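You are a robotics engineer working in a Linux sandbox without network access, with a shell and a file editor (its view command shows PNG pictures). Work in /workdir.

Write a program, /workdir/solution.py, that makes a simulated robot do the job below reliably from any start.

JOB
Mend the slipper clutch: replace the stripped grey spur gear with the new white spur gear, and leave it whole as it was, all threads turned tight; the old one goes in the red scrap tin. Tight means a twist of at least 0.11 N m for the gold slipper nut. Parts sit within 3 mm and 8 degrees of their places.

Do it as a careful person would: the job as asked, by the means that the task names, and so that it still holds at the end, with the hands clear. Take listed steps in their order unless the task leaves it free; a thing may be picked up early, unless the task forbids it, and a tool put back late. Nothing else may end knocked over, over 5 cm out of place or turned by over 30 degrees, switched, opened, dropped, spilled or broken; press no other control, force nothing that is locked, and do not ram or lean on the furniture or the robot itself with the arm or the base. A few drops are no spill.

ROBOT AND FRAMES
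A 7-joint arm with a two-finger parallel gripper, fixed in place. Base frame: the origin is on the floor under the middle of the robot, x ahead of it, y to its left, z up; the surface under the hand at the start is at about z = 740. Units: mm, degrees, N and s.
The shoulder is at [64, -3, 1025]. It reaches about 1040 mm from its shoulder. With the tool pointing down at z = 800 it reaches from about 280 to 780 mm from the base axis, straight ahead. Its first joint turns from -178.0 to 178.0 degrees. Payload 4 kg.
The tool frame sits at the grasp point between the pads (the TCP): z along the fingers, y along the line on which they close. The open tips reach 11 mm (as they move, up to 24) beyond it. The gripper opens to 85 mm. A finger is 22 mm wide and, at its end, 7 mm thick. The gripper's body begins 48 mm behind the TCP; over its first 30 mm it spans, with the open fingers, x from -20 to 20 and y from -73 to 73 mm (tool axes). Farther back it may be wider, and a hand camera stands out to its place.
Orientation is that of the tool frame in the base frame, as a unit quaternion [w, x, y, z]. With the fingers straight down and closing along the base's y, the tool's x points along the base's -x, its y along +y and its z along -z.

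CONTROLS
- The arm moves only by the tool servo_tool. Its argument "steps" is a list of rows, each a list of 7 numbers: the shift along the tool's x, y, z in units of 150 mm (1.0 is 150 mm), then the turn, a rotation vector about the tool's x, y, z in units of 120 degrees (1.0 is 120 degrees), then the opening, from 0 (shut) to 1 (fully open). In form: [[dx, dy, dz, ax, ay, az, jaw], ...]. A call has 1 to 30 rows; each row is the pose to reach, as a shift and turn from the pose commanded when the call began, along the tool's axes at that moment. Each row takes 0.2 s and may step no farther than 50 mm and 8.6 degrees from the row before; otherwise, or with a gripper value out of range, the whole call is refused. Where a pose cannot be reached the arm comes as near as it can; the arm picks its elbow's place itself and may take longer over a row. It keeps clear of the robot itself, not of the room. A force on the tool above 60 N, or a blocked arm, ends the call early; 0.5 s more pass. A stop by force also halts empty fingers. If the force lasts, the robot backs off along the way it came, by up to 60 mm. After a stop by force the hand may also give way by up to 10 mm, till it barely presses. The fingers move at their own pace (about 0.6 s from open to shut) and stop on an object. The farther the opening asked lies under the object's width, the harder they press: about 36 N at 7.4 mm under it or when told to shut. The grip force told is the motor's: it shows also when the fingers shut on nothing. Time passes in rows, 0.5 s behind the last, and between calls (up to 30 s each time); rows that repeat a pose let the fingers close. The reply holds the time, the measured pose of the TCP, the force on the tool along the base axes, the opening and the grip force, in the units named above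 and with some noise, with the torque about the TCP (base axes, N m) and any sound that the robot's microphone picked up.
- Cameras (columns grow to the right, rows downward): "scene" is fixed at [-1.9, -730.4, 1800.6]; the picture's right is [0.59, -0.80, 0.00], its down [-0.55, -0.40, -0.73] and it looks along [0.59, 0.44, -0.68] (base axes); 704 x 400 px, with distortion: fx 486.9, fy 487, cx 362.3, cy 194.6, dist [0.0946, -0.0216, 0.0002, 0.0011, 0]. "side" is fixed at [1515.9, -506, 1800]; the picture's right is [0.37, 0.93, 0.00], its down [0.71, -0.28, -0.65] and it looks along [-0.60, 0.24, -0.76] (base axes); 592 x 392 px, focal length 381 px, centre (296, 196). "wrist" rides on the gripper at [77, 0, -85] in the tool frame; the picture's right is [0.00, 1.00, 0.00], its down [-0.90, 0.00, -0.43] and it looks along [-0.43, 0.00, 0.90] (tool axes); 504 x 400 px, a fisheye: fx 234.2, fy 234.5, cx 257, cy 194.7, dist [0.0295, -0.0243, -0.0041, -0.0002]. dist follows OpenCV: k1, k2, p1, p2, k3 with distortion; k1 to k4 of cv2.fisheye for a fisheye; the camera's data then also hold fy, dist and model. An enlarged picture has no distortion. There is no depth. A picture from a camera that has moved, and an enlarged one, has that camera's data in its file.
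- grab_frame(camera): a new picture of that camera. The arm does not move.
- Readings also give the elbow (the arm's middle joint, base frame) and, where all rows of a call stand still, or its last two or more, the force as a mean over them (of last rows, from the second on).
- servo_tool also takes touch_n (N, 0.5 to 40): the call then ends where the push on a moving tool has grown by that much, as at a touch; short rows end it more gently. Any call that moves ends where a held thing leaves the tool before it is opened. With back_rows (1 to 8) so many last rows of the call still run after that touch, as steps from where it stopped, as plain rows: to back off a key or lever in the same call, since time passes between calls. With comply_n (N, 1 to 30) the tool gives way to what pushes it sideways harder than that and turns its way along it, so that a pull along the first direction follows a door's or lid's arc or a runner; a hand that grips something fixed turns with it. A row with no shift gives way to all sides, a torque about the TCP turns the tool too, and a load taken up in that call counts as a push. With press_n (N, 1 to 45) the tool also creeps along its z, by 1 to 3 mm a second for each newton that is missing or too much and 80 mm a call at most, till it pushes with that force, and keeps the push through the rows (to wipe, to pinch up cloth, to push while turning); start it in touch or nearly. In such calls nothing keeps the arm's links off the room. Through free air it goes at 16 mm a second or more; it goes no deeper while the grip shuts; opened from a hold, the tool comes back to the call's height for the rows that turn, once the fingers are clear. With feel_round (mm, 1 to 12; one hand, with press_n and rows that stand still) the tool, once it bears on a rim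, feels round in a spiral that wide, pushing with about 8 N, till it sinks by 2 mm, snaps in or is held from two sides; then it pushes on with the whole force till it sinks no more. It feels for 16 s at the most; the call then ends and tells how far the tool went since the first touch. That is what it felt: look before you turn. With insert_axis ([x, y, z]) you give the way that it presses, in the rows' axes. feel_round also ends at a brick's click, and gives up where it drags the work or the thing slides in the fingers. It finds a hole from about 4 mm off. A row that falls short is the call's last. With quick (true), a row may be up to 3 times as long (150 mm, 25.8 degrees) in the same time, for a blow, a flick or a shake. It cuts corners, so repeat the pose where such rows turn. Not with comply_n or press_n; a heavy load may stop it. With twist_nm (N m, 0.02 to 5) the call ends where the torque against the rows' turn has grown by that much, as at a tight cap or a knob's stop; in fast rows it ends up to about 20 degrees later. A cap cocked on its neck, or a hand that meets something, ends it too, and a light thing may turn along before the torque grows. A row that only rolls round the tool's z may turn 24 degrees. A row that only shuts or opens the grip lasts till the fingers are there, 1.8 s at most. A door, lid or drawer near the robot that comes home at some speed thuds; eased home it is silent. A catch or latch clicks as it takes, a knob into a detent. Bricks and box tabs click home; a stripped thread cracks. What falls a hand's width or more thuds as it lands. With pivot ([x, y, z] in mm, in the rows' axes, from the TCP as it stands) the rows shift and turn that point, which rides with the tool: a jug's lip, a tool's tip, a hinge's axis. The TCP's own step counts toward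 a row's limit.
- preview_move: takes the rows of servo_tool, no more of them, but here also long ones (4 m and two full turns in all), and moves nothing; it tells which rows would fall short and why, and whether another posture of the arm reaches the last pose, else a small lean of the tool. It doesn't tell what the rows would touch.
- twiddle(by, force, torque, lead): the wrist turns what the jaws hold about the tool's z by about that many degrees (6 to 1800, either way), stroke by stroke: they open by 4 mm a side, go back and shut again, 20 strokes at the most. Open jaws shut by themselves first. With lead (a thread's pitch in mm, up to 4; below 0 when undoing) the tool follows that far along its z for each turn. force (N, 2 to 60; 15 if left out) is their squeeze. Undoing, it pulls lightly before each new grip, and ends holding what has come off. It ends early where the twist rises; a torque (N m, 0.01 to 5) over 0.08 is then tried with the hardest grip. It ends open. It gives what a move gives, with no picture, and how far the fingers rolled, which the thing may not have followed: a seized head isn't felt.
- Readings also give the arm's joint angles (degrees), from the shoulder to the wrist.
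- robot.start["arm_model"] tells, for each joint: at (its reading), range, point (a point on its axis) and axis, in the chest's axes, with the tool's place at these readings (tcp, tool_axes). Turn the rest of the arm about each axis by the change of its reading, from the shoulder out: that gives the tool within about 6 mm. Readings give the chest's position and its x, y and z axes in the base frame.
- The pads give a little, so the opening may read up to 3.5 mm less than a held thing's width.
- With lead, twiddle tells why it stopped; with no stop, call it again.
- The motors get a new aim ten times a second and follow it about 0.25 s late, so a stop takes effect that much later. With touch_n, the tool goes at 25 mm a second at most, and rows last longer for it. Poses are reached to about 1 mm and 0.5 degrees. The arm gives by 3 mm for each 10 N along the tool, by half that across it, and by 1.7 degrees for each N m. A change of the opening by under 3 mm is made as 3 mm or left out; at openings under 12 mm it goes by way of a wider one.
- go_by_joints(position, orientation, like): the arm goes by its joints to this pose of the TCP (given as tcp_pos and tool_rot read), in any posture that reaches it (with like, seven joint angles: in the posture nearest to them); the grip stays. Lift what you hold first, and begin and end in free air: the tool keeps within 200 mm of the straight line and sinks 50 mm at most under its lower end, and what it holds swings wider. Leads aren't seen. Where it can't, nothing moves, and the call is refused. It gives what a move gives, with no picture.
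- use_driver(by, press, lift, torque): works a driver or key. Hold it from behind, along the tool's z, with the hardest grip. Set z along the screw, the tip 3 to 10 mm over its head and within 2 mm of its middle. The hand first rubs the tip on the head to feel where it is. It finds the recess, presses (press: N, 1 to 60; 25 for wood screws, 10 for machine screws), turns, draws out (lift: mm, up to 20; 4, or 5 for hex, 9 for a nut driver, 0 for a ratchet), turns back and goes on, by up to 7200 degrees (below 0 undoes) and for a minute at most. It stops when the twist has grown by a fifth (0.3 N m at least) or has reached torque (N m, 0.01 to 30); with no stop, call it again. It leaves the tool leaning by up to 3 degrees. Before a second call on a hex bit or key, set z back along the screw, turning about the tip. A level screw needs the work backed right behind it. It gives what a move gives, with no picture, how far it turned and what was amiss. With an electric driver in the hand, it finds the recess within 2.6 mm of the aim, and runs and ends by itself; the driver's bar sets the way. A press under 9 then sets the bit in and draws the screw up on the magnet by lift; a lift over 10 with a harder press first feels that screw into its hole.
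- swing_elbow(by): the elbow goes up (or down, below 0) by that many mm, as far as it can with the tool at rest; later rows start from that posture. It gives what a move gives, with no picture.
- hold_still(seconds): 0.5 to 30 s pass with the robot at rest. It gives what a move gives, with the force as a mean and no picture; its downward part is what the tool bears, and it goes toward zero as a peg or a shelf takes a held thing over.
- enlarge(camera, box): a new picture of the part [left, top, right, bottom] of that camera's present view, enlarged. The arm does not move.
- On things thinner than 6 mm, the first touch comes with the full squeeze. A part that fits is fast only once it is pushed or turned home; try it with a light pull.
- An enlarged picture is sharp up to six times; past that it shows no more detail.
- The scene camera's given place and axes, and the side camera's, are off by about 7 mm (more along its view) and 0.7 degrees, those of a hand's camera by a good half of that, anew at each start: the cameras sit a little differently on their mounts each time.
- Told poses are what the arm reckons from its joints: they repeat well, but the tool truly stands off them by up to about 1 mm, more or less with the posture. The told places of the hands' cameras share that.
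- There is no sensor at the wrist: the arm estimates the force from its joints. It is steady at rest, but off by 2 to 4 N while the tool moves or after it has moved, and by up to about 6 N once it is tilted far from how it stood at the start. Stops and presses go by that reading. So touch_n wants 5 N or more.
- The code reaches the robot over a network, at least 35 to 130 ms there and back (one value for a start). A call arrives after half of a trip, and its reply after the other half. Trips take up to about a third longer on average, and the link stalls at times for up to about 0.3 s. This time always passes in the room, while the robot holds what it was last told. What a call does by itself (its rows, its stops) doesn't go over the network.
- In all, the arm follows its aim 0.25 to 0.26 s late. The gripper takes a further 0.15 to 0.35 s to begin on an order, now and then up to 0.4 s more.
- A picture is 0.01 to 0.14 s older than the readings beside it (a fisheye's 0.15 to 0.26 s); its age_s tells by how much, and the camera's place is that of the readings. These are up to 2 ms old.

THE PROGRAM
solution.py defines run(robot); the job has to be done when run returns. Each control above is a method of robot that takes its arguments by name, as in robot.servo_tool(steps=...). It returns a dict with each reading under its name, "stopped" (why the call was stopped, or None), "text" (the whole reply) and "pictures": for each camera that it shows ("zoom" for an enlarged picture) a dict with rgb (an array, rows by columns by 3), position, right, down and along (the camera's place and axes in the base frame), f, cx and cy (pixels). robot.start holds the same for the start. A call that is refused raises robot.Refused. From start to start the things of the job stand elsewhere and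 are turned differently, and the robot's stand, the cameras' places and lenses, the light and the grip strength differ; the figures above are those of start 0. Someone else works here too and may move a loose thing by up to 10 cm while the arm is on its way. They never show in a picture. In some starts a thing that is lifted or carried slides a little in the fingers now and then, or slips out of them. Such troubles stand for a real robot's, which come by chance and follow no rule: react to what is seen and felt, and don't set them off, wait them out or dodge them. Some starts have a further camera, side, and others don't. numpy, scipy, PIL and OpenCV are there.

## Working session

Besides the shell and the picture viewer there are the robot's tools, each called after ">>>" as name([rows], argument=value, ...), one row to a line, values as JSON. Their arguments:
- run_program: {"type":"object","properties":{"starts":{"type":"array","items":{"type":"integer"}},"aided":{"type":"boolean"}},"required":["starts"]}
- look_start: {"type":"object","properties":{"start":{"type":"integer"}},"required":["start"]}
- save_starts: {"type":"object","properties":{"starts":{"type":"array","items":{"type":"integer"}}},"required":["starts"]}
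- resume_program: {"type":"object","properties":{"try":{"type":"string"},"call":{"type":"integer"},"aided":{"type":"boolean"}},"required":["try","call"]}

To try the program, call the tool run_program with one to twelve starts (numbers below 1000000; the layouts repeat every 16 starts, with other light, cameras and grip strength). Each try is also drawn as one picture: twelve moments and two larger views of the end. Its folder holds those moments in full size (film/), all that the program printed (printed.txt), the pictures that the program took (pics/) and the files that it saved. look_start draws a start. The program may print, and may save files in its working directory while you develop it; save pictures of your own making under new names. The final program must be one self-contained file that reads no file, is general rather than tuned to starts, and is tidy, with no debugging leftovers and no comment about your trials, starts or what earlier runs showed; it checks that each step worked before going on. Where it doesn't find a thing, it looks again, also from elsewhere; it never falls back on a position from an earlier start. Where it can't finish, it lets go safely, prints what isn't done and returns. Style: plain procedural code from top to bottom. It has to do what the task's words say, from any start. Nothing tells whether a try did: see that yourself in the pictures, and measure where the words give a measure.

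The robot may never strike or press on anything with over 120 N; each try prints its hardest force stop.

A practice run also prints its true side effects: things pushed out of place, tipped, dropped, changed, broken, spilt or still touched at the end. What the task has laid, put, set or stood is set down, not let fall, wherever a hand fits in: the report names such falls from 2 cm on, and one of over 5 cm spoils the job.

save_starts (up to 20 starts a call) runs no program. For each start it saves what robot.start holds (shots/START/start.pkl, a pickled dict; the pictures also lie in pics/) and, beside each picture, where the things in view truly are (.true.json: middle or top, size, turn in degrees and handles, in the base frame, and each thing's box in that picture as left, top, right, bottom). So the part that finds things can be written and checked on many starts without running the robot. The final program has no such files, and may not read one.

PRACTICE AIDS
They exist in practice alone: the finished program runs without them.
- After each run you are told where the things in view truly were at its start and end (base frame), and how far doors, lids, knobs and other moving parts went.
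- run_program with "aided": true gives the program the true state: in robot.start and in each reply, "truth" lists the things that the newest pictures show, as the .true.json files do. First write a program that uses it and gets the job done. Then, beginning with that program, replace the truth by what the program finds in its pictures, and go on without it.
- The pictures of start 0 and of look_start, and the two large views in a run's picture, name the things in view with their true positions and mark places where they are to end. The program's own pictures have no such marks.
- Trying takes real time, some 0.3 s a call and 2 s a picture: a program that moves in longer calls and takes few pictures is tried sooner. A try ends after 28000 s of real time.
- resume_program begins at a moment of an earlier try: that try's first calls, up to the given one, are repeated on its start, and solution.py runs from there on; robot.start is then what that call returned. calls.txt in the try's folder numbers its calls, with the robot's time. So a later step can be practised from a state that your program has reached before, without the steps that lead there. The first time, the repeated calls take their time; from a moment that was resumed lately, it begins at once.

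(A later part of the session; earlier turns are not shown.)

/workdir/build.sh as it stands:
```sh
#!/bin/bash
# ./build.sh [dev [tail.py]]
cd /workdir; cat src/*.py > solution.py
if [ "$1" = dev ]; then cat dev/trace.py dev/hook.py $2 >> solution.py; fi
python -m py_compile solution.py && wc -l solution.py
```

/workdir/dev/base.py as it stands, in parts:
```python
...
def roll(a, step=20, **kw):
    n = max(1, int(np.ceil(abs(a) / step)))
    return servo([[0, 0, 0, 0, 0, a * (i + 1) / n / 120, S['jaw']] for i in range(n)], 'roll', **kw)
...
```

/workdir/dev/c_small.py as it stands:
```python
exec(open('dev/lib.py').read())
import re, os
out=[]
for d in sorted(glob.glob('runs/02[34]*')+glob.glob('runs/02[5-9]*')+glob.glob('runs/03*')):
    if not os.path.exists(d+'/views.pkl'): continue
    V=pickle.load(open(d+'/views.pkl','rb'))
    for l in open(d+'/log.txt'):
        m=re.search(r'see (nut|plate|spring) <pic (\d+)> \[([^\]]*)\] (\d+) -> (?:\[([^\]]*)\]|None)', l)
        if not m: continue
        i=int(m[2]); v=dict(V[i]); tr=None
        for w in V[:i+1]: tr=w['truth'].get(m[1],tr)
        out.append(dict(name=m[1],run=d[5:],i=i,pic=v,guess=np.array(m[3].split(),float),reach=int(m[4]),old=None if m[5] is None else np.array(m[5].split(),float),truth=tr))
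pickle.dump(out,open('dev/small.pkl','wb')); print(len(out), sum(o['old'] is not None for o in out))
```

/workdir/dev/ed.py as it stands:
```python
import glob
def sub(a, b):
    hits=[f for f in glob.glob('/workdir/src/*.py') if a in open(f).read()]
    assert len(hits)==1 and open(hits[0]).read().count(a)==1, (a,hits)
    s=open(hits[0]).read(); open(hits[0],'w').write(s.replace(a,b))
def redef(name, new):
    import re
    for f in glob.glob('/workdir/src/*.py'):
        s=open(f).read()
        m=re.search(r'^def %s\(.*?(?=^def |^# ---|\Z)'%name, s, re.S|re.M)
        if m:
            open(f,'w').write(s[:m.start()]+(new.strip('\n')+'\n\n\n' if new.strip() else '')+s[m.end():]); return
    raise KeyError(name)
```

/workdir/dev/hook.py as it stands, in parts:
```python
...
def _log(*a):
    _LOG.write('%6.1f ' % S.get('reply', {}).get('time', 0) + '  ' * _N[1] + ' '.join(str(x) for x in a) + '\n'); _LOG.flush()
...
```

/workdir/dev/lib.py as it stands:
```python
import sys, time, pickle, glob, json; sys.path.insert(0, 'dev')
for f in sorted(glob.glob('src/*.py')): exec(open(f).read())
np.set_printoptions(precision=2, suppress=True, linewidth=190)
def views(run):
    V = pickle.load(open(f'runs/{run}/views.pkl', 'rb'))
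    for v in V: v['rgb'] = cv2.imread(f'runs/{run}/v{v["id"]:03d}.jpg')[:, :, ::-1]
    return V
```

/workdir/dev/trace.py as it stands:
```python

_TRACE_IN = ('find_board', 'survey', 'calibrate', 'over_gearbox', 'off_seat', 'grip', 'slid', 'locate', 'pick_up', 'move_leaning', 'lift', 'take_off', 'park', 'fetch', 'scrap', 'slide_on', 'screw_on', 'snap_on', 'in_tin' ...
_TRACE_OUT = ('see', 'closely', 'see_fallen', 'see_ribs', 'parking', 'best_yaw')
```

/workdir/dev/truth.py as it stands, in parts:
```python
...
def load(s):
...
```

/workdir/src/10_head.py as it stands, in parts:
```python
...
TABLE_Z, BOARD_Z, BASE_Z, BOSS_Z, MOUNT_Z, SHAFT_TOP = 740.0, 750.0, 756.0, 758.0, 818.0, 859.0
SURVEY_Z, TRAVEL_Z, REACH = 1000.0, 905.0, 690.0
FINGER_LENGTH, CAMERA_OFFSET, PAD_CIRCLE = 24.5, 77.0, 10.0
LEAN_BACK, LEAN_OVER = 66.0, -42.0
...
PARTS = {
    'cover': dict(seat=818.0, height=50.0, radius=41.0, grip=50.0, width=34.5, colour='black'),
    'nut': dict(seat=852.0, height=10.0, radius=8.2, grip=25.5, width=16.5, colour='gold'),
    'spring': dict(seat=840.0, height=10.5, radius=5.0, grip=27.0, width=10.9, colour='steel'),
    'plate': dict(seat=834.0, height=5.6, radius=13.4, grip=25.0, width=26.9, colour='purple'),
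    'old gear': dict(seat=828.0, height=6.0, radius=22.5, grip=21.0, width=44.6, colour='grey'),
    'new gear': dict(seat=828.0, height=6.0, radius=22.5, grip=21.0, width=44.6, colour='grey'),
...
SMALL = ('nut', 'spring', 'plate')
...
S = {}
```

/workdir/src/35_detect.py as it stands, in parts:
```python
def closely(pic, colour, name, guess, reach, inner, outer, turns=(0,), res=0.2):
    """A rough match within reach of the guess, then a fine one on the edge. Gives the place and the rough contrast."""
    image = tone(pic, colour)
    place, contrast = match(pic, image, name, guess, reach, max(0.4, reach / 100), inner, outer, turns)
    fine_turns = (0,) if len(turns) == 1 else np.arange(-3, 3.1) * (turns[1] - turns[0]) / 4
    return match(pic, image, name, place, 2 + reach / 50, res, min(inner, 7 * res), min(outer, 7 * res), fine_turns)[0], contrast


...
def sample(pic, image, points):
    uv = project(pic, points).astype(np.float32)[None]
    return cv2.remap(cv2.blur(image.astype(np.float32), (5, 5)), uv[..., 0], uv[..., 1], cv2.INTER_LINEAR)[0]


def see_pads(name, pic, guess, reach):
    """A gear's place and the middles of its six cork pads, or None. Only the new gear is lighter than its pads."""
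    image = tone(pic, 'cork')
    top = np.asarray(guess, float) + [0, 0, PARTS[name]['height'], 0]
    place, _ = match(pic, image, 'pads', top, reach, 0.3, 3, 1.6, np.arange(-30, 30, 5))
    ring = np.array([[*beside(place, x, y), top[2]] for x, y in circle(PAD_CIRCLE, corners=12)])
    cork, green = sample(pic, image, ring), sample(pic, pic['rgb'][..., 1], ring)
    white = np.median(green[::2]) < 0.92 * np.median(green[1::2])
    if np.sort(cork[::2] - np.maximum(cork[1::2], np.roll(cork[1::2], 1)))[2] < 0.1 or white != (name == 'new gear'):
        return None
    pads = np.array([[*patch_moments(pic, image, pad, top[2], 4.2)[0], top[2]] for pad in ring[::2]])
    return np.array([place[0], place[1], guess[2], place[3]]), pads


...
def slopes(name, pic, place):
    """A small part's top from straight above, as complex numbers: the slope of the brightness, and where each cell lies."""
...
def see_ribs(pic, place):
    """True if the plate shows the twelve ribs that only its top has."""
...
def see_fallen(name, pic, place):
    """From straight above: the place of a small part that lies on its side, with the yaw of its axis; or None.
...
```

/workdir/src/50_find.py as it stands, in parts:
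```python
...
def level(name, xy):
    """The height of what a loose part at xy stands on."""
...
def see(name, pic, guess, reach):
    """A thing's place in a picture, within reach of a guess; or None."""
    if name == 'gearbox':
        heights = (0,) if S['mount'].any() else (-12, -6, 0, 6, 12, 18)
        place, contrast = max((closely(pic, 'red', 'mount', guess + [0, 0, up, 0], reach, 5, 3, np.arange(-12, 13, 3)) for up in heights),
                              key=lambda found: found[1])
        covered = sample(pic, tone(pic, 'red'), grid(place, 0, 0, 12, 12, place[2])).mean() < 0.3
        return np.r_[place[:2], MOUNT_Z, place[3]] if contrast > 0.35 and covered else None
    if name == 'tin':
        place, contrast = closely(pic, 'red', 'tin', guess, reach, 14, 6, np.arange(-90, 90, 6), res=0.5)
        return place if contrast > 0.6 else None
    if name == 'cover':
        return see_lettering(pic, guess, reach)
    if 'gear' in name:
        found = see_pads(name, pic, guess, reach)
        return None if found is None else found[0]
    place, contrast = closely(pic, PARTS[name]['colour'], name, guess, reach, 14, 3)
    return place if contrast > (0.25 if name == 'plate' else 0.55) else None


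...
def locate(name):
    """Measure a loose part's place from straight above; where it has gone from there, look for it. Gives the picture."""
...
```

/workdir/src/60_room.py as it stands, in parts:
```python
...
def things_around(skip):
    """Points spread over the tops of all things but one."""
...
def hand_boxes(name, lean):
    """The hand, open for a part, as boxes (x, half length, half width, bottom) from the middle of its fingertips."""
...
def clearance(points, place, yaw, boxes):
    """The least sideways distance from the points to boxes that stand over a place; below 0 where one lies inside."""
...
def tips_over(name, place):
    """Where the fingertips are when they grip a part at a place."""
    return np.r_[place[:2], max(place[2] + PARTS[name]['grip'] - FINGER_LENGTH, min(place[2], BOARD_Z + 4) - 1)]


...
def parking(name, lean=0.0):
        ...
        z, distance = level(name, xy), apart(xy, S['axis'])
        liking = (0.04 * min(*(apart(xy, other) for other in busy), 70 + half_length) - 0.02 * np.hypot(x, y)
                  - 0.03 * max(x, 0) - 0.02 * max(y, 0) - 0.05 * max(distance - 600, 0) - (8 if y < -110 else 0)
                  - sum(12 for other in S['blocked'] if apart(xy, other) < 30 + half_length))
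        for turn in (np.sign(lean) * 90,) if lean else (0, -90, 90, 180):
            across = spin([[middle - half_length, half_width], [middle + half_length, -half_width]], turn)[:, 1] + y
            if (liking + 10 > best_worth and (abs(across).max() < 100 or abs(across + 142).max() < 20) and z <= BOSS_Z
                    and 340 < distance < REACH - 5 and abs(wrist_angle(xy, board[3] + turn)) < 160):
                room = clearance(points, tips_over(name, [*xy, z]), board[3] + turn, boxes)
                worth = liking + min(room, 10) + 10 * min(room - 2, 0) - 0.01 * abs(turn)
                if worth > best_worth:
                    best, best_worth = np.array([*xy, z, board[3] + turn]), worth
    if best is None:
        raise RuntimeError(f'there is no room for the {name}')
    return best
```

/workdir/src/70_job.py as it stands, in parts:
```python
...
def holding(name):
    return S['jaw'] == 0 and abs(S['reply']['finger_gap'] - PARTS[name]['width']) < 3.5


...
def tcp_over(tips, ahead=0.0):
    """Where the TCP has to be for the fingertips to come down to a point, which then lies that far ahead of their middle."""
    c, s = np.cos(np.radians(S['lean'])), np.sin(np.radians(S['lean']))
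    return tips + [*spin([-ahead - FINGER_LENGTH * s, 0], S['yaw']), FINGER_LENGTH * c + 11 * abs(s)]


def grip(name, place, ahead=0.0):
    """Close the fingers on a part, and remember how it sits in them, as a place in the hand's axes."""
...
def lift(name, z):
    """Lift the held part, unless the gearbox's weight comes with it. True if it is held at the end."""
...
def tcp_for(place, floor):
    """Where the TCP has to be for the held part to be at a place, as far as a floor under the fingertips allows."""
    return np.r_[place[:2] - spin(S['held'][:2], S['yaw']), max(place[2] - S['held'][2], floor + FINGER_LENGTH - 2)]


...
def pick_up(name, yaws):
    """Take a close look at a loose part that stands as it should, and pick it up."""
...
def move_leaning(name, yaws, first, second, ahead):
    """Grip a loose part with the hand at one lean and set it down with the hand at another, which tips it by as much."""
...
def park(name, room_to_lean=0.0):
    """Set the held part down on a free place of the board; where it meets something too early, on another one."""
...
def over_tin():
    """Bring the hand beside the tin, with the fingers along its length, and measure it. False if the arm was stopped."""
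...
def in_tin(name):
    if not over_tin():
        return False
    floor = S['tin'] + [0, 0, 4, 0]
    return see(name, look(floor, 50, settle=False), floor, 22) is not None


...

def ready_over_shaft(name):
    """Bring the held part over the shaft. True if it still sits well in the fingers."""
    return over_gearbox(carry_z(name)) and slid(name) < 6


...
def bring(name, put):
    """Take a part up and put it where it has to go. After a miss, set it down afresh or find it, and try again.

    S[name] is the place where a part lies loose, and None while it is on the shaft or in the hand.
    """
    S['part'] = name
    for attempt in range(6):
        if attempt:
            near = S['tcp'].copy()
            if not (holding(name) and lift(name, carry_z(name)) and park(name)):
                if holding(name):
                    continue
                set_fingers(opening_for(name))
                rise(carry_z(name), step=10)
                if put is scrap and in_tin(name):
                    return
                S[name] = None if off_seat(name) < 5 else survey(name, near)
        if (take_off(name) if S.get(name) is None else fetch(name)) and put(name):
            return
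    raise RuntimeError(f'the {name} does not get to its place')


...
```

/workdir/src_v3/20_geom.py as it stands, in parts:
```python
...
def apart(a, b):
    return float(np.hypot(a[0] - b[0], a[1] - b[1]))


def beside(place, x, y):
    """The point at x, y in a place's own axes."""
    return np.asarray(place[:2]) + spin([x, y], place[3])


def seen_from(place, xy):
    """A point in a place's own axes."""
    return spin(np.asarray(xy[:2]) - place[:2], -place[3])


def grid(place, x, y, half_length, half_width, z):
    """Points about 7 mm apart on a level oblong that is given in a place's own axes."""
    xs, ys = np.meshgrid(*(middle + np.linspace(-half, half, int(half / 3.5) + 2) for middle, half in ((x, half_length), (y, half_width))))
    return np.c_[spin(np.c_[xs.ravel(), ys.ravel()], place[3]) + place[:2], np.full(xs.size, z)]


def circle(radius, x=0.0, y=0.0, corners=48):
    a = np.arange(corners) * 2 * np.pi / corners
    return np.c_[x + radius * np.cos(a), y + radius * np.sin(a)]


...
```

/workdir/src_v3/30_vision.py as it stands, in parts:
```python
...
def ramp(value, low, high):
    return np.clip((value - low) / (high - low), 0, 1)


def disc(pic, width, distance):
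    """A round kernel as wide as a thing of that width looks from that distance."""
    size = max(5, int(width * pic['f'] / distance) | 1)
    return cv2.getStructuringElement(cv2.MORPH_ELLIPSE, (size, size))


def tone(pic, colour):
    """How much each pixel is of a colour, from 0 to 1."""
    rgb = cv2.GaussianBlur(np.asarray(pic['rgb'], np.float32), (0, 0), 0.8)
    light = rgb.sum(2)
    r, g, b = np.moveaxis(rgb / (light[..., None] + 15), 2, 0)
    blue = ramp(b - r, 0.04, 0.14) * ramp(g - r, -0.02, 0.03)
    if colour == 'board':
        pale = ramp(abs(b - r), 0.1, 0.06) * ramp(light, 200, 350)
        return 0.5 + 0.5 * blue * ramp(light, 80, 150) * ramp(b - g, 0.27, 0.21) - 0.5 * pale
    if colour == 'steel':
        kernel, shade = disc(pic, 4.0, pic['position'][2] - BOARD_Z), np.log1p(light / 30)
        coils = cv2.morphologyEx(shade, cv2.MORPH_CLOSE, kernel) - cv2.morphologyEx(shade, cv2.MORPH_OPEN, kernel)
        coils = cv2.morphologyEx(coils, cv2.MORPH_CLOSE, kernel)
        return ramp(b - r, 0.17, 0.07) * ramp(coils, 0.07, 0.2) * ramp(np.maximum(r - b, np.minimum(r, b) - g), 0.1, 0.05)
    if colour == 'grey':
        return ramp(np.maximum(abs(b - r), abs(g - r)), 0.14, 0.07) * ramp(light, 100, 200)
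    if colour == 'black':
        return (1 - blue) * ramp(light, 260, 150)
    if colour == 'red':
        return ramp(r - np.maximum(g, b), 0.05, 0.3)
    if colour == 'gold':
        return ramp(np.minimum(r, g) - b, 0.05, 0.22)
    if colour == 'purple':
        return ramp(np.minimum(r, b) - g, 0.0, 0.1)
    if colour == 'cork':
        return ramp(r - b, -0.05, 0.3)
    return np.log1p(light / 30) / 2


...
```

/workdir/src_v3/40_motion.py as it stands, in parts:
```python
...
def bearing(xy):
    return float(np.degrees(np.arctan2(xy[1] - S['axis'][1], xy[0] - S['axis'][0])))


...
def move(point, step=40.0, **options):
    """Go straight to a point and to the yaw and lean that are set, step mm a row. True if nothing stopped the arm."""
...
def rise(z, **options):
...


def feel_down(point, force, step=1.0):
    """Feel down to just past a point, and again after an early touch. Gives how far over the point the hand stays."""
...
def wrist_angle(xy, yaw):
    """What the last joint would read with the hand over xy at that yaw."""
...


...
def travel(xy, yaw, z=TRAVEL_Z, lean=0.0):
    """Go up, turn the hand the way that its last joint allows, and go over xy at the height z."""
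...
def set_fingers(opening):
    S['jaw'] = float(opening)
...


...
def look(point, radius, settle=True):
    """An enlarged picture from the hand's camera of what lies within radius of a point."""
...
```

```bash
cd /workdir && python - <<'E'
import sys; sys.path.insert(0,'/workdir/dev')
from ed import *
sub("""    if colour == 'steel':
        kernel, shade = disc(pic, 4.0, pic['position'][2] - BOARD_Z), np.log1p(light / 30)
        coils = cv2.morphologyEx(shade, cv2.MORPH_CLOSE, kernel) - cv2.morphologyEx(shade, cv2.MORPH_OPEN, kernel)
        coils = cv2.morphologyEx(coils, cv2.MORPH_CLOSE, kernel)
        return ramp(b - r, 0.17, 0.07) * ramp(coils, 0.07, 0.2) * ramp(np.maximum(r - b, np.minimum(r, b) - g), 0.1, 0.05)
    if colour == 'grey':
        return ramp(np.maximum(abs(b - r), abs(g - r)), 0.14, 0.07) * ramp(light, 100, 200)
""", """    if colour == 'steel':
        return ramp(b - r, 0.17, 0.07) * ramp(np.maximum(r - b, np.minimum(r, b) - g), 0.1, 0.05) * ramp(pattern(pic, 4), 0.035, 0.1)
    if colour == 'dotted':
        return ramp(np.maximum(abs(b - r), abs(g - r)), 0.14, 0.07) * ramp(light, 100, 200) * ramp(pattern(pic, 12), 0.015, 0.05)
""")
sub('''def tone(pic, colour):''', '''def pattern(pic, width):
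    """How strong the stripes or dots are that lie within that width of each other."""
    kernel, shade = disc(pic, width, pic['position'][2] - BOARD_Z), tone(pic, 'light')
    swing = cv2.morphologyEx(shade, cv2.MORPH_CLOSE, kernel) - cv2.morphologyEx(shade, cv2.MORPH_OPEN, kernel)
    return cv2.morphologyEx(swing, cv2.MORPH_CLOSE, kernel)


def tone(pic, colour):''')
import re
s=open('/workdir/src/10_head.py').read().replace("colour='grey'","colour='dotted'"); open('/workdir/src/10_head.py','w').write(s)
E
cat > dev/t_margin.py <<'E'
exec(open('dev/lib.py').read())
import re, os, collections
from multiprocessing import Pool
_m=match; M=[]
def match(*a,**k):
    r=_m(*a,**k); M.append(r[1]); return r
def one(d):
    R=[]
    V=views(d[5:]); S['mount']=np.ones(6); ctx=''
    for l in open(d+'/log.txt'):
        m=re.match(r' *[\d.]+ +(survey|off_seat|slid|locate|pick_up|park|in_tin|over_gearbox|<- feel_down)\b',l)
        if m and m[1]!='over_gearbox': ctx=m[1]
        m=re.search(r'see_ribs <pic (\d+)> \[([^\]]*)\] -> (\w+)', l)
        if m:
            slope, at = slopes('plate', V[int(m[1])], np.array(m[2].split(),float)); ring = (abs(at) > 7.5) & (abs(at) < 11.5); way = at[ring] / abs(at[ring]); edges = abs((slope[ring] / way).imag)
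            R.append(('ribs '+m[3],abs(np.sum(edges * way ** 12))/edges.sum(),d,m[1]))
        m=re.search(r'see_fallen spring <pic (\d+)> \[([^\]]*)\] -> (.)', l)
        if m:
            slope, at = slopes('spring', V[int(m[1])], np.array(m[2].split(),float)); g=slope[abs(at) < 4.3] ** 2
            R.append(('grain '+m[3],abs(g.sum())/abs(g).sum(),d,m[1]))
        m=re.search(r'see ([a-z ]+) <pic (\d+)> \[([^\]]*)\] (\d+) -> (?:\[([^\]]*)\]|None)', l)
        if not m or m[5] is None: continue
        name,pic,g,reach=m[1],V[int(m[2])],np.array(m[3].split(),float),int(m[4])
        M.clear()
        if name=='gearbox' and not pic['mount'].any(): continue
        r=see(name,pic,g,reach)
        key=name+('' if name in('gearbox','tin') else ' '+ctx)
        if r is None: R.append((key+' LOST',M[0],d,m[2])); continue
        if 'gear' in name and name!='gearbox':
            image = tone(pic, 'cork'); top=g[2]+6
            ring = np.array([[*beside(r, x, y), top] for x, y in circle(PAD_CIRCLE, corners=12)])
            cork, green = sample(pic, image, ring), sample(pic, pic['rgb'][..., 1], ring)
            R.append((key+' cork',np.sort(cork[::2] - np.maximum(cork[1::2], np.roll(cork[1::2], 1)))[2],d,m[2]))
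            R.append((key+' white',np.median(green[::2])/np.median(green[1::2]),d,m[2]))
        else: R.append((key,M[0],d,m[2]))
        if name=='gearbox': R.append(('gearbox covered',sample(pic, tone(pic, 'red'), grid(r, 0, 0, 12, 12, 818)).mean(),d,m[2]))
    return R
ds=sorted(sum([glob.glob('runs/%s_*'%a) for a in sys.argv[1:]],[]))
with Pool(4) as p: R=sum(p.map(one,ds),[])
G=collections.defaultdict(list)
for k,v,d,i in R: G[k].append((float(v),d[5:]+':'+i))
for k in sorted(G):
    g=sorted(G[k]); print('%-28s n=%3d min %.2f %.2f med %.2f max %.2f %.2f  '%(k,len(g),g[0][0],g[min(2,len(g)-1)][0],g[len(g)//2][0],g[max(-3,-len(g))][0],g[-1][0]),g[0][1],g[-1][1])
E
nproc; time python dev/t_margin.py 024 025 026
```

```text
2
cover <- feel_down           n= 27 min 0.75 0.77 med 0.84 max 0.88 0.88   025_start150:17 026_start161:17
cover locate                 n= 22 min 0.69 0.70 med 0.73 max 0.78 0.80   025_start150:54 024_start141:84
cover off_seat               n= 42 min 0.64 0.65 med 0.72 max 0.82 0.82   025_start150:61 025_start148:61
cover pick_up                n= 22 min 0.74 0.77 med 0.83 max 0.87 0.88   025_start150:55 026_start159:64
cover slid                   n= 49 min 0.59 0.63 med 0.71 max 0.81 0.85   025_start150:57 026_start161:16
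cover survey                 n=  6 min 0.81 0.82 med 0.82 max 0.82 0.83   026_start158:19 024_start142:73
gearbox                      n=485 min 0.49 0.50 med 0.84 max 0.89 0.90   024_start141:88 026_start158:30
gearbox covered              n=485 min 0.00 0.00 med 0.00 max 0.06 0.07   024_start140:12 025_start149:18
grain 0                      n=  1 min 0.64 0.64 med 0.64 max 0.64 0.64   024_start142:54 024_start142:54
grain 1                      n=  1 min 0.69 0.69 med 0.69 max 0.69 0.69   024_start143:58 024_start143:58
grain 4                      n=  1 min 0.68 0.68 med 0.68 max 0.68 0.68   024_start141:58 024_start141:58
grain 5                      n=  1 min 0.65 0.65 med 0.65 max 0.65 0.65   024_start145:57 024_start145:57
grain N                      n= 28 min 0.01 0.03 med 0.09 max 0.12 0.18   026_start160:54 024_start145:58
new gear locate cork         n= 25 min 0.42 0.44 med 0.46 max 0.47 0.49   026_start165:36 026_start167:39
new gear locate white        n= 25 min 0.67 0.68 med 0.69 max 0.70 0.71   024_start141:41 025_start156:31
new gear off_seat cork       n= 25 min 0.48 0.49 med 0.52 max 0.54 0.55   025_start156:36 026_start163:42
new gear off_seat white      n= 25 min 0.67 0.68 med 0.70 max 0.71 0.72   026_start159:45 026_start162:51
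new gear pick_up cork        n= 25 min 0.47 0.51 med 0.54 max 0.57 0.59   025_start147:32 024_start141:42
new gear pick_up white       n= 25 min 0.63 0.65 med 0.66 max 0.68 0.71   026_start160:43 025_start147:32
new gear slid cork           n= 25 min 0.55 0.56 med 0.57 max 0.60 0.62   026_start167:42 026_start160:45
new gear slid white          n= 25 min 0.49 0.52 med 0.70 max 0.75 0.77   025_start146:34 025_start152:34
new gear survey cork         n= 28 min 0.47 0.48 med 0.50 max 0.53 0.54   025_start157:4 024_start141:4
new gear survey white        n= 28 min 0.65 0.66 med 0.67 max 0.69 0.70   026_start160:4 025_start152:4
nut <- feel_down             n= 30 min 0.83 0.84 med 0.86 max 0.88 0.88   025_start155:20 026_start167:20
nut locate                   n= 61 min 0.65 0.66 med 0.84 max 0.88 0.88   024_start145:22 024_start142:21
nut off_seat                 n= 26 min 0.86 0.87 med 0.89 max 0.90 0.91   026_start162:68 026_start166:20
nut pick_up                  n= 28 min 0.79 0.84 med 0.86 max 0.88 0.89   025_start149:54 026_start167:57
nut slid                     n= 56 min 0.76 0.77 med 0.84 max 0.87 0.89   024_start141:73 026_start163:22
nut survey                   n=  5 min 0.63 0.81 med 0.81 max 0.81 0.88   026_start164:64 025_start149:53
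old gear in_tin cork         n= 46 min 0.42 0.43 med 0.45 max 0.47 0.48   025_start156:76 024_start141:93
old gear in_tin white        n= 46 min 1.21 1.21 med 1.23 max 1.25 1.26   026_start158:70 024_start141:93
old gear off_seat cork       n=  4 min 0.46 0.48 med 0.48 max 0.47 0.48   026_start160:36 026_start165:30
old gear off_seat white      n=  4 min 1.28 1.34 med 1.34 max 1.31 1.34   026_start167:33 026_start165:30
old gear slid cork           n= 24 min 0.38 0.42 med 0.50 max 0.58 0.60   025_start155:28 024_start142:39
old gear slid white          n= 24 min 1.22 1.24 med 1.37 max 1.53 1.63   025_start155:28 024_start145:41
old gear survey LOST         n=  1 min 0.11 0.11 med 0.11 max 0.11 0.11   026_start161:97 026_start161:97
plate <- feel_down           n= 33 min 0.90 0.90 med 0.94 max 0.95 0.96   024_start144:29 024_start141:50
plate locate                 n= 49 min 0.76 0.91 med 0.93 max 0.94 0.94   024_start143:51 024_start141:30
plate off_seat               n= 28 min 0.84 0.86 med 0.88 max 0.89 0.90   026_start159:31 025_start149:42
plate pick_up                n= 43 min 0.90 0.90 med 0.94 max 0.96 0.96   025_start155:38 025_start149:38
plate slid                   n= 58 min 0.75 0.79 med 0.83 max 0.87 0.88   024_start144:28 026_start167:48
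plate survey                 n= 15 min 0.70 0.70 med 0.92 max 0.93 0.93   024_start144:44 025_start147:40
ribs False                   n=  8 min 0.00 0.01 med 0.02 max 0.02 0.02   026_start165:48 026_start165:50
ribs True                    n= 24 min 0.39 0.40 med 0.46 max 0.51 0.52   026_start159:46 025_start150:37
spring <- feel_down          n= 27 min 0.81 0.85 med 0.90 max 0.92 0.92   026_start165:22 025_start157:22
spring locate                n= 40 min 0.55 0.58 med 0.67 max 0.76 0.78   024_start145:58 025_start156:43
spring pick_up               n= 26 min 0.76 0.83 med 0.88 max 0.92 0.92   024_start145:59 025_start149:44
spring survey                n=  5 min 0.62 0.66 med 0.66 max 0.66 0.83   026_start163:60 025_start156:55
tin                          n=104 min 0.81 0.84 med 0.94 max 0.96 0.96   026_start158:36 026_start167:14
real	2m28.448s
user	4m31.030s
sys	0m10.430s
```

```bash
cd /workdir && grep -A8 "see old gear <pic 97>" runs/026_start161/log.txt | cut -c1-160; python dev/c_small.py; cat > dev/t_s3.py <<'E'
exec(open('dev/lib.py').read())
import re
D=pickle.load(open('dev/small.pkl','rb'))
for d in ['runs/022_start115']:
    V=pickle.load(open(d+'/views.pkl','rb'))
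    for l in open(d+'/log.txt'):
        m=re.search(r'see (spring) <pic (\d+)> \[([^\]]*)\] (\d+) -> (?:\[([^\]]*)\]|None)', l)
        if not m: continue
        i=int(m[2]); tr=None
        for w in V[:i+1]: tr=w['truth'].get(m[1],tr)
        D.append(dict(name=m[1],run=d[5:],i=i,pic=V[i],guess=np.array(m[3].split(),float),reach=int(m[4]),truth=tr))
P=[];N=[];NI=[]
for o in D:
    if o['name']!='spring' or o['truth'] is None: continue
    pic=dict(o['pic']); pic['rgb']=cv2.imread(f"runs/{o['run']}/v{o['i']:03d}.jpg")[:,:,::-1]
    t=o['truth']; g=o['guess']; im=tone(pic,'steel')
    r=[match(pic,im,'spring',g,o['reach'],0.4,inner,3) for inner in (14,3,2)]
    if apart(t,r[0][0])<4: P.append([c for _,c in r]+[apart(t,p) for p,_ in r])
    elif apart(t,g)>25: N.append([c for _,c in r]); NI.append((r[0][1],o['run'],o['i']))
P=np.array(P);N=np.array(N)
print(len(P),np.percentile(P,[0,2,10,50,100],axis=0)); print(len(N),np.percentile(N,[50,80,90,95,100],axis=0)); print(sorted(NI)[::-1][:14])
E
python dev/t_s3.py
```

```text
 550.2   see old gear <pic 97> [ 656.7  -140.23  740.    -45.17] 15 -> [ 664.15 -124.93  740.    -37.06]  
 550.2 <- survey [ 664.15 -124.93  740.    -37.06]  
 550.2 fetch old gear
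 550.2   locate old gear
 551.6     . [609.4 -70.1 930.8] yaw -44.9 F [0.8, -1.3, 0.1] gap 58.4 q7 -59.9   
 552.5     . [609.6 -70.3 905. ] yaw -45.3 F [0.2, -0.8, -0.2] gap 58.4 q7 -60.8   
 553.6     . [609.9 -70.2 905.2] yaw -45.4 F [0.7, -0.7, 0.3] gap 58.4 q7 -60.9   
 553.6     PIC 98 tcp [609.9 -70.2 905.2] yaw -45.4 {}
 553.6     see old gear <pic 98> [ 664.15 -124.93  740.    -37.06] 15 -> None  
623 575
115 [[0.55 0.65 0.59 0.07 0.07 0.07]
 [0.59 0.68 0.65 0.14 0.13 0.15]
 [0.64 0.74 0.74 0.3  0.3  0.3 ]
 [0.84 0.87 0.89 0.65 0.64 0.64]
 [0.93 0.94 0.95 2.25 2.25 2.28]]
87 [[0.32 0.3  0.29]
 [0.43 0.36 0.33]
 [0.5  0.39 0.4 ]
 [0.64 0.55 0.46]
 [0.66 0.57 0.49]]
[(0.6557624340057373, '022_start115', 120), (0.6461877226829529, '022_start115', 152), (0.6461564302444458, '022_start115', 136), (0.6450848579406738, '022_start115', 68), (0.6431961059570312, '022_start115', 85), (0.6305079460144043, '022_start115', 103), (0.5722264051437378, '022_start115', 155), (0.5093197822570801, '022_start115', 97), (0.5032532215118408, '022_start115', 131), (0.5014987587928772, '022_start115', 147), (0.5003883838653564, '022_start115', 80), (0.4904681146144867, '022_start115', 115), (0.48636090755462646, '022_start115', 132), (0.48016828298568726, '022_start115', 63)]
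```

```bash
cd /workdir && python - <<'E'
import sys; sys.path.insert(0,'/workdir/dev')
from ed import *
sub("""    place, contrast = closely(pic, PARTS[name]['colour'], name, guess, reach, 14, 3)
    return place if contrast > (0.25 if name == 'plate' else 0.55) else None""",
"""    place, contrast = closely(pic, PARTS[name]['colour'], name, guess, reach, 2 if name == 'spring' else 14, 3)
    return place if contrast > (0.25 if name == 'plate' else 0.52) else None""")
sub("[2] < 0.1 or white", "[2] < 0.22 or white")
redef('best_yaw', '''
def room(name, tips, yaw, lean=0.0, skip=None):
    """How much room the hand has when it is open around a part; more than 8 mm counts as 8."""
    points = things_around(skip or name)
    points = points[np.linalg.norm(points[:, :2] - tips[:2], axis=1) > PARTS[name]['radius']]
    return min(clearance(points, tips, yaw, hand_boxes(name, lean)), 8)


def best_yaw(name, tips, yaws, lean=0.0, skip=None):
    """Of the yaws that the last joint allows, in the order of liking, the first that leaves the hand the most room."""
    yaws = [yaw for yaw in yaws if abs(wrist_angle(tips, yaw)) < 165] or yaws
    return max(yaws, key=lambda yaw: room(name, tips, yaw, lean, skip))
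''')
sub("""                room = clearance(points, tips_over(name, [*xy, z]), board[3] + turn, boxes)
                worth = liking + min(room, 10) + 10 * min(room - 2, 0) - 0.01 * abs(turn)""",
"""                gap = clearance(points, tips_over(name, [*xy, z]), board[3] + turn, boxes)
                worth = liking + min(gap, 10) + 10 * min(gap - 2, 0) - 0.01 * abs(turn)""")
redef('fetch', '''
def drag_clear(name, yaws, lean):
    """Draw a hemmed-in part the freest way, with the shut fingers on its top."""
    place, points = S[name], things_around(name)

    def freedom(shift):
        path = [place + [*shift * share, 0, 0] for share in (0.2, 0.6, 1)]
        return (sum(min(clearance(points, spot, 0, [(0, 0, 0, 1)]), 35) for spot in path)
                - 100 * (level(name, path[-1] + [*shift * 0.4, 0, 0]) < min(place[2], BOARD_Z)) - 0.1 * apart(path[-1], S['axis']))

    shift = max(circle(35, corners=24), key=freedom)
    S['jaw'] = 0.0
    if travel(place, best_yaw(name, place[:3] + [0, 0, 10], yaws, lean), lean=lean) and move(tcp_over(place[:3]) + [0, 0, 30], step=20):
        if 2 < feel_down(tcp_over(place[:3]), 5, step=1.5) < 20:
            move(S['aim'] + [*shift, 0], step=2, press_n=7)
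            S[name] = place + [*shift, 0, 0]
        rise(S['tcp'][2] + 30, step=6)


def fetch(name):
    """Pick a loose part up. It is first drawn into the open, brought within reach or stood up, where it needs that."""
    turns = np.array([0, 180, 30, -30, 60, -60, 90, -90, 120, -120, 150, -150])
    for attempt in range(9):
        pic = locate(name)
        fallen = see_fallen(name, pic, S[name]) if name in SMALL else None
        place = S[name] = S[name] if fallen is None else fallen
        beyond = apart(place, S['axis']) - REACH
        if beyond > 100:
            raise RuntimeError(f'the {name} is out of reach')
        lean = 3 + beyond / 5 if beyond > 0 else 0.0
        free = bearing(place) + 1.3 * turns[abs(turns) <= 30] if lean else (S['board'] if 'gear' in name else place)[3] + turns
        yaws = free if lean or fallen is None else place[3] + turns[turns % 180 == 0]
        if name in SMALL and attempt % 3 < 2 and max(room(name, tips_over(name, place), yaw, lean) for yaw in yaws) < 0.5:
            drag_clear(name, free, lean)
        elif lean or fallen is not None:
            move_leaning(name, yaws, lean, lean or LEAN_BACK, -5)
        elif name == 'plate' and not see_ribs(pic, place):
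            if pick_up(name, yaws) and park(name, LEAN_OVER):
                move_leaning(name, [S['board'][3] - 90], LEAN_OVER, LEAN_BACK, 8)
        elif pick_up(name, yaws):
            S[name] = None
            return True
        if holding(name):
            return False
        turns = np.roll(turns, -1)
    raise RuntimeError(f'the {name} cannot be picked up')
''')
sub("""    return see(name, look(floor, 50, settle=False), floor, 22) is not None
""", """    S[name] = see(name, look(floor, 50, settle=False), floor, 22)
    return S[name] is not None
""")
sub('''def ready_over_shaft(name):''', '''def scrap_afresh(name):
    """Take up a part that fell into the tin and lay it down properly, where the fingers have room beside it."""
    if abs(seen_from(S['tin'], S[name])[0]) < 7 and grip(name, S[name]) and lift(name, TRAVEL_Z):
        return scrap(name)
    return in_tin(name)


def ready_over_shaft(name):''')
sub("""                if put is scrap and in_tin(name):
                    return
""", """                if put is scrap and in_tin(name):
                    if scrap_afresh(name):
                        return
                    continue
""")
E
cat > dev/hem.py <<'E'


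_parking = parking
_FORCE = []
def parking(name, lean=0.0):
    if _FORCE: 
        x, y, turn = _FORCE.pop()
        return np.r_[beside(S['gearbox'], x, y), BOARD_Z, S['gearbox'][3] + turn]
    return _parking(name, lean)
_scrap = scrap
def scrap(name):
    if 'fell' not in S:
        S['fell'] = 1
        over_tin(); point = tcp_for(np.r_[S['tin'][:2], TABLE_Z + 4], TABLE_Z + 4)
        move(point + [0, 0, 110]); set_fingers(55); set_fingers(0)
        return False
    return _scrap(name)
_bring = bring
def bring(name, put):
    if name == 'nut' and put is park: _FORCE.append((int(S['tcp'][0]) % 40 - 30, -60, -90))
    _bring(name, put)
    if put is park and name == 'nut':
        _log('HEM', name)
        locate(name); drag_clear(name, S[name][3] + np.arange(0, 360, 30), 0.0); locate(name)
        _log('HEMMED', name, S['_truth'].get(name))
        move_leaning(name, S[name][3] + np.arange(0, 360, 30), 0, 68, -5); locate(name)
        _log('HEM lying', name, S['_truth'].get(name))
        drag_clear(name, S[name][3] + np.arange(0, 360, 30), 0.0); locate(name)
        _log('HEMMED', name, S['_truth'].get(name))
    if put is park and name in ('spring', 'plate'):
        locate(name); _log('HEM', name, S['_truth'].get(name))
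        drag_clear(name, S[name][3] + np.arange(0, 360, 30), 0.0); locate(name)
        _log('HEMMED', name, S['_truth'].get(name))
E
sed -i "s/'move_leaning', /'move_leaning', 'drag_clear', 'scrap_afresh', /" dev/trace.py; ./build.sh dev dev/hem.py
```

```text
1267 solution.py
```

>>> run_program(starts=[168,169,170], aided=true)

```text
start 168: the program ran to its end; ended at 1014 s after 475 calls; force stops 0; side effects: sp worn was dropped, not set down; picture: runs/027_start168/film.png
truly, at the start (base frame, mm): new white spur gear middle [520.0, 95.0, 761.0], turned -45.0 degrees; black gear cover middle [708.0, -25.0, 843.0], turned -45.0 degrees; red scrap tin top [633.0, 114.0, 754.0], turned -128.0 degrees; gold shock body middle [431.0, 282.0, 767.0], turned -45.0 degrees; long red spring middle [472.0, 247.0, 765.0], turned -45.0 degrees; short blue spring middle [429.0, 204.0, 758.0], turned -45.0 degrees; shock stand middle [361.0, 358.0, 767.0], turned -45.0 degrees; grey parts board middle [361.0, 358.0, 753.0], turned -45.0 degrees; gold spring cup middle [509.0, 209.0, 754.0], turned -45.0 degrees; white spring divider middle [467.0, 167.0, 753.0], turned -45.0 degrees; shock pair leaflet middle [544.0, 541.0, 873.0], turned -45.0 degrees; red scrap tin middle [633.0, 114.0, 759.0], turned -128.0 degrees
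truly, at the end (base frame, mm): new white spur gear middle [703.0, -20.0, 831.0], turned -45.0 degrees; black gear cover middle [708.0, -25.0, 843.0], turned -45.0 degrees; stripped grey spur gear middle [633.0, 114.0, 757.0], turned -58.0 degrees; red scrap tin top [633.0, 114.0, 754.0], turned -128.0 degrees; red scrap tin middle [633.0, 114.0, 759.0], turned -128.0 degrees; gold spring cup middle [509.0, 209.0, 754.0], turned -45.0 degrees; black rod end middle [531.0, 269.0, 761.0], turned -45.0 degrees; white spring divider middle [467.0, 167.0, 753.0], turned -45.0 degrees; long red spring middle [472.0, 247.0, 765.0], turned -45.0 degrees; test gearbox middle [703.0, -20.0, 804.0], turned -45.0 degrees; short blue spring middle [429.0, 204.0, 758.0], turned -45.0 degrees; blue parts board middle [703.0, -21.0, 751.0], turned -45.0 degrees; gold shock body middle [431.0, 282.0, 767.0], turned -45.0 degrees; slipper clutch leaflet middle [881.0, 229.0, 873.0], turned -33.0 degrees; shock stand middle [361.0, 358.0, 767.0], turned -45.0 degrees; grey parts board middle [361.0, 358.0, 753.0], turned -45.0 degrees
Done.
sim 1014.2 real 682 pics 88

start 169: the program ran to its end; ended at 1221 s after 640 calls; force stops 0; side effects: sp worn was dropped, not set down; picture: runs/027_start169/film.png
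truly, at the start (base frame, mm): new white spur gear middle [335.0, -250.0, 761.0], turned -90.0 degrees; black gear cover middle [383.0, -469.0, 843.0], turned -90.0 degrees; red scrap tin top [429.0, -309.0, 754.0], turned -21.0 degrees; gold shock body middle [405.0, -55.0, 767.0], turned -90.0 degrees; long red spring middle [408.0, -109.0, 765.0], turned -90.0 degrees; black rod end middle [466.0, -135.0, 761.0], turned -90.0 degrees; shock stand middle [408.0, 48.0, 767.0], turned -90.0 degrees; gold spring cup middle [408.0, -162.0, 754.0], turned -90.0 degrees; shock pair leaflet middle [667.0, 48.0, 873.0], turned -90.0 degrees; grey parts board middle [408.0, 48.0, 753.0], turned -90.0 degrees; white spring divider middle [348.0, -162.0, 753.0], turned -90.0 degrees; red scrap tin middle [429.0, -309.0, 759.0], turned -21.0 degrees
truly, at the end (base frame, mm): new white spur gear middle [384.0, -463.0, 831.0], turned -91.0 degrees; black gear cover middle [384.0, -469.0, 843.0], turned -90.0 degrees; stripped grey spur gear middle [417.0, -305.0, 757.0], turned -110.0 degrees; red scrap tin top [429.0, -309.0, 754.0], turned -21.0 degrees; red scrap tin middle [429.0, -309.0, 759.0], turned -21.0 degrees; test gearbox middle [384.0, -462.0, 804.0], turned -90.0 degrees; blue parts board middle [383.0, -462.0, 751.0], turned -90.0 degrees; slipper clutch leaflet middle [612.0, -486.0, 873.0], turned -92.0 degrees; gold spring cup middle [408.0, -162.0, 754.0], turned -90.0 degrees; white spring divider middle [348.0, -162.0, 753.0], turned -90.0 degrees; black rod end middle [466.0, -135.0, 761.0], turned -90.0 degrees; long red spring middle [408.0, -109.0, 765.0], turned -90.0 degrees; short blue spring middle [348.0, -109.0, 758.0], turned -90.0 degrees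; gold shock body middle [405.0, -55.0, 767.0], turned -90.0 degrees; shock stand middle [408.0, 48.0, 767.0], turned -90.0 degrees; grey parts board middle [408.0, 48.0, 753.0], turned -90.0 degrees
Done.
sim 1220.9 real 760 pics 111

start 170: the program ran to its end; ended at 1099 s after 561 calls; force stops 0; side effects: sp worn was dropped, not set down; picture: runs/027_start170/film.png
truly, at the start (base frame, mm): new white spur gear middle [555.0, 60.0, 761.0], turned -45.0 degrees; black gear cover middle [744.0, -60.0, 843.0], turned -45.0 degrees; red scrap tin top [660.0, 112.0, 754.0], turned 73.0 degrees
truly, at the end (base frame, mm): new white spur gear middle [739.0, -57.0, 831.0], turned -45.0 degrees; black gear cover middle [743.0, -61.0, 843.0], turned -45.0 degrees; stripped grey spur gear middle [664.0, 124.0, 757.0], turned -16.0 degrees; red scrap tin top [660.0, 112.0, 754.0], turned 73.0 degrees; red scrap tin middle [660.0, 112.0, 759.0], turned 73.0 degrees; gold spring cup middle [544.0, 174.0, 754.0], turned -45.0 degrees; white spring divider middle [502.0, 132.0, 753.0], turned -45.0 degrees; black rod end middle [566.0, 234.0, 761.0], turned -45.0 degrees; long red spring middle [507.0, 211.0, 765.0], turned -45.0 degrees; test gearbox middle [739.0, -56.0, 804.0], turned -45.0 degrees; gold shock body middle [467.0, 247.0, 767.0], turned -45.0 degrees; blue parts board middle [739.0, -56.0, 751.0], turned -45.0 degrees; shock stand middle [396.0, 322.0, 767.0], turned -45.0 degrees; slipper clutch leaflet middle [963.0, 116.0, 873.0], turned -52.0 degrees; grey parts board middle [396.0, 322.0, 753.0], turned -45.0 degrees; shock pair leaflet middle [579.0, 505.0, 873.0], turned -45.0 degrees
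Done.
sim 1098.5 real 707 pics 116
```

```bash
cd /workdir && ./build.sh >/dev/null; for s in 168 169 170; do echo == $s; grep -a 'HEM\|  drag_clear\|scrap_afresh\|move_leaning [a-z]\|<- grip False\|pick_up False' runs/027_start$s/log.txt | sed -E 's/ +/ /g' | cut -c1-110; done; n=$(grep -n ' drag_clear nut' runs/027_start169/log.txt | head -1 | cut -d: -f1); sed -n "$((n-4)),$((n+18))p" runs/027_start169/log.txt | sed -E 's/ +/ /g' | cut -c1-200;  n=$(grep -n ' scrap_afresh old' runs/027_start168/log.txt | head -1 | cut -d: -f1); sed -n "$((n-4)),$((n+12))p" runs/027_start168/log.txt | sed -E 's/ +/ /g' | cut -c1-200
```

```text
== 168
 304.3 HEM nut
 338.6 HEMMED nut (647.0, -61.0, 758.0, -49.0, 90)
 338.6 move_leaning nut <arr> 0 68 -5
 379.2 HEM lying nut (643.0, -77.0, 755.0, -151.0, 0)
 408.4 HEMMED nut (644.0, -79.0, 755.0, -161.0, 0)
 443.5 HEM spring (669.0, -112.0, 756.0, -135.0, 0)
 472.8 HEMMED spring (673.0, -123.0, 756.0, -178.0, 180)
 505.7 HEM plate (707.0, -142.0, 753.0, -45.0, 0)
 527.0 HEMMED plate (706.0, -157.0, 763.0, 16.0, 90)
 552.4 scrap_afresh old gear
 586.1 <- scrap_afresh True 
 620.8 move_leaning plate [106.7 286.7] 0.00 66.00 -5
== 169
 299.9 HEM nut
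 333.6 HEMMED nut (312.0, -434.0, 759.0, -115.0, 90)
 333.6 move_leaning nut <arr> 0 68 -5
 343.6 <- grip False held [ 0.24 0. -24.8 -0.1 ] 
 349.2 HEM lying nut (310.0, -433.0, 759.0, -150.0, 90)
 378.1 HEMMED nut (303.0, -437.0, 759.0, -142.0, 90)
 414.6 HEM spring (312.0, -479.0, 756.0, 180.0, 0)
 453.4 HEMMED spring (306.0, -483.0, 755.0, 113.0, 90)
 487.1 HEM plate (301.0, -546.0, 753.0, -90.0, 0)
 509.5 HEMMED plate (290.0, -533.0, 763.0, -145.0, 90)
 535.8 scrap_afresh old gear
 538.6 <- scrap_afresh True 
 571.3 drag_clear plate <arr> 0.00
 587.4 drag_clear plate <arr> 0.00
 603.6 move_leaning plate [124.99 304.99] 0.00 66.00 -5
 673.6 move_leaning plate [-180.00] -42.00 66.00 8
 750.2 move_leaning spring [ 27.62 207.62] 0.00 66.00 -5
 814.7 drag_clear nut <arr> 0.00
 841.4 drag_clear nut <arr> 0.00
 869.9 move_leaning nut [135. 315.] 0.00 66.00 -5
 914.8 <- pick_up False 
== 170
 300.4 HEM nut
 331.2 HEMMED nut (631.0, -59.0, 755.0, 32.0, 0)
 331.2 move_leaning nut <arr> 0 68 -5
 370.3 HEM lying nut (645.0, -98.0, 759.0, -43.0, 90)
 399.6 HEMMED nut (649.0, -100.0, 759.0, -54.0, 90)
 437.3 HEM spring (692.0, -109.0, 756.0, -135.0, 0)
 479.4 HEMMED spring (691.0, -113.0, 756.0, 149.0, 90)
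 515.4 HEM plate (717.0, -152.0, 753.0, -136.0, 0)
 545.6 HEMMED plate (716.0, -151.0, 753.0, -139.0, 0)
 571.2 scrap_afresh old gear
 574.8 <- scrap_afresh True 
 642.2 move_leaning spring [ 64.67 244.67] 0.00 66.00 -5
 714.7 drag_clear nut <arr> 0.00
 745.6 drag_clear nut <arr> 0.00
 770.2 move_leaning nut [ 33.69 213.69] 0.00 66.00 -5
 304.8 PIC 21 tcp [ 323.3 -359.9 904.7] yaw -90.0 {}
 304.8 closely <pic 21> gold nut [ 323.15 -436.61 750. -179.87] 15 14 3 -> [[ 323.16 -436.88 750. -179.87] 0.86] 
 304.8 see nut <pic 21> [ 323.15 -436.61 750. -179.87] 15 -> [ 323.16 -436.88 750. -179.87] 
 304.8 <- locate <pic 21> 
 304.8 drag_clear nut <arr> 0.00
 304.8 best_yaw nut [ 323.16 -436.88 760. ] <arr> 0.00 -> 150.13 
 307.0 . [ 324. -359.8 904.4] yaw 150.0 F [0.6, -0.2, 0.4] gap 0.0 q7 -106.2 
 308.0 . [ 322.9 -437.4 904.1] yaw 150.2 F [0.1, 0.6, -0.5] gap 0.0 q7 -107.8 
 309.7 . [ 323. -436.7 803.9] yaw 150.2 F [-0.2, -0.9, 0.3] gap 0.0 q7 -102.5 
 309.7 feel_down [ 323.16 -436.88 774.5 ] 5 step=1.50
 313.5 . [ 322.8 -436.5 784.9] yaw 150.2 F [1.1, 0.1, 1.3] gap 0.0 q7 -101.6 stopped in row 16: the force on the tool changed by as much as was asked; the commanded pose now lies on the row's line, as
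 314.8 . [ 322.9 -436.6 784.9] yaw 150.2 F [0.9, 0.1, 1.1] gap 0.0 q7 -101.6 stopped in row 4: the force on the tool changed by as much as was asked; the commanded pose now lies on the row's line, as 
 315.9 . [ 322.8 -436.6 784.9] yaw 150.2 F [0.8, 0.1, 0.9] gap 0.0 q7 -101.7 stopped in row 3: the force on the tool changed by as much as was asked; the commanded pose now lies on the row's line, as 
 315.9 <- feel_down 10.40 
 320.1 . [ 291.6 -427.8 774.9] yaw 150.2 F [3.9, -1.0, 3.9] gap 0.0 q7 -95.5 
 321.6 . [ 289.9 -427.3 802.7] yaw 150.1 F [0.2, -0.8, -1.7] gap 0.0 q7 -97.2 
 321.6 <- drag_clear None 
 321.6 locate nut
 323.0 . [ 289.5 -427.7 904.1] yaw 150.1 F [1.3, 0.0, -0.8] gap 0.0 q7 -102.8 
 325.1 . [ 289.7 -427.9 903.7] yaw -90.2 F [0.9, -0.1, -0.4] gap 0.0 q7 -31.3 
 326.0 . [ 289.4 -350.1 904.3] yaw -90.2 F [-0.3, -0.7, 0.5] gap 0.0 q7 -36.4 
 327.1 . [ 289.3 -350.6 903.8] yaw -90.2 F [-0.2, -0.7, 0.6] gap 0.0 q7 -36.2 
 327.1 PIC 22 tcp [ 289.3 -350.6 903.8] yaw -90.2 {'nut': (312.0, -434.0, 759.0, -115.0, 90)}
 552.4 see tin <pic 47> [ 632.84 112.88 750. -127.59] 40 -> [ 632.81 112.91 750. -127.58] 
 552.4 PIC 48 tcp [619.2 155.6 905. ] yaw -72.4 {}
 552.4 see old gear <pic 48> [ 632.81 112.91 754. -127.58] 22 -> [ 632.2 112.14 754. -132.54] 
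 552.4 <- in_tin True 
 552.4 scrap_afresh old gear
 552.4 grip old gear [ 632.2 112.14 754. -132.54]
 554.9 . [632.3 112.5 805.5] yaw -72.4 F [0.3, 0.6, -0.8] gap 58.8 q7 -80.5 
 556.6 . [631.7 112.3 777.6] yaw -72.4 F [0.8, 0.0, -0.4] gap 58.8 q7 -80.3 
 558.4 . [631.8 112.4 777.7] yaw -72.4 F [0.8, -0.1, -0.6] gap 44.4 q7 -80.3 
 558.4 <- grip True held [ 0.37 0. -23.7 -60.11] 
 558.4 lift old gear 905.00
 559.8 . [631.9 112. 785.3] yaw -72.4 F [1.0, 0.5, -1.7] gap 44.4 q7 -80.3 
 566.3 . [632.1 111.6 904.9] yaw -72.4 F [1.1, 0.3, -1.4] gap 44.4 q7 -80.6 
 566.3 <- lift True 
 566.3 scrap old gear
 566.3 best_yaw old gear [ 632.81 112.91 752. -127.58] [-37.58 142.42 -57.58 -17.58 162.42 122.42 -72.58 -2.58 177.42 107.42] skip=tin -> -57.58 
 567.3 . [608.8 150.5 904.8] yaw -57.5 F [0.3, -0.1, -3.3] gap 44.4 q7 -71.9 
```

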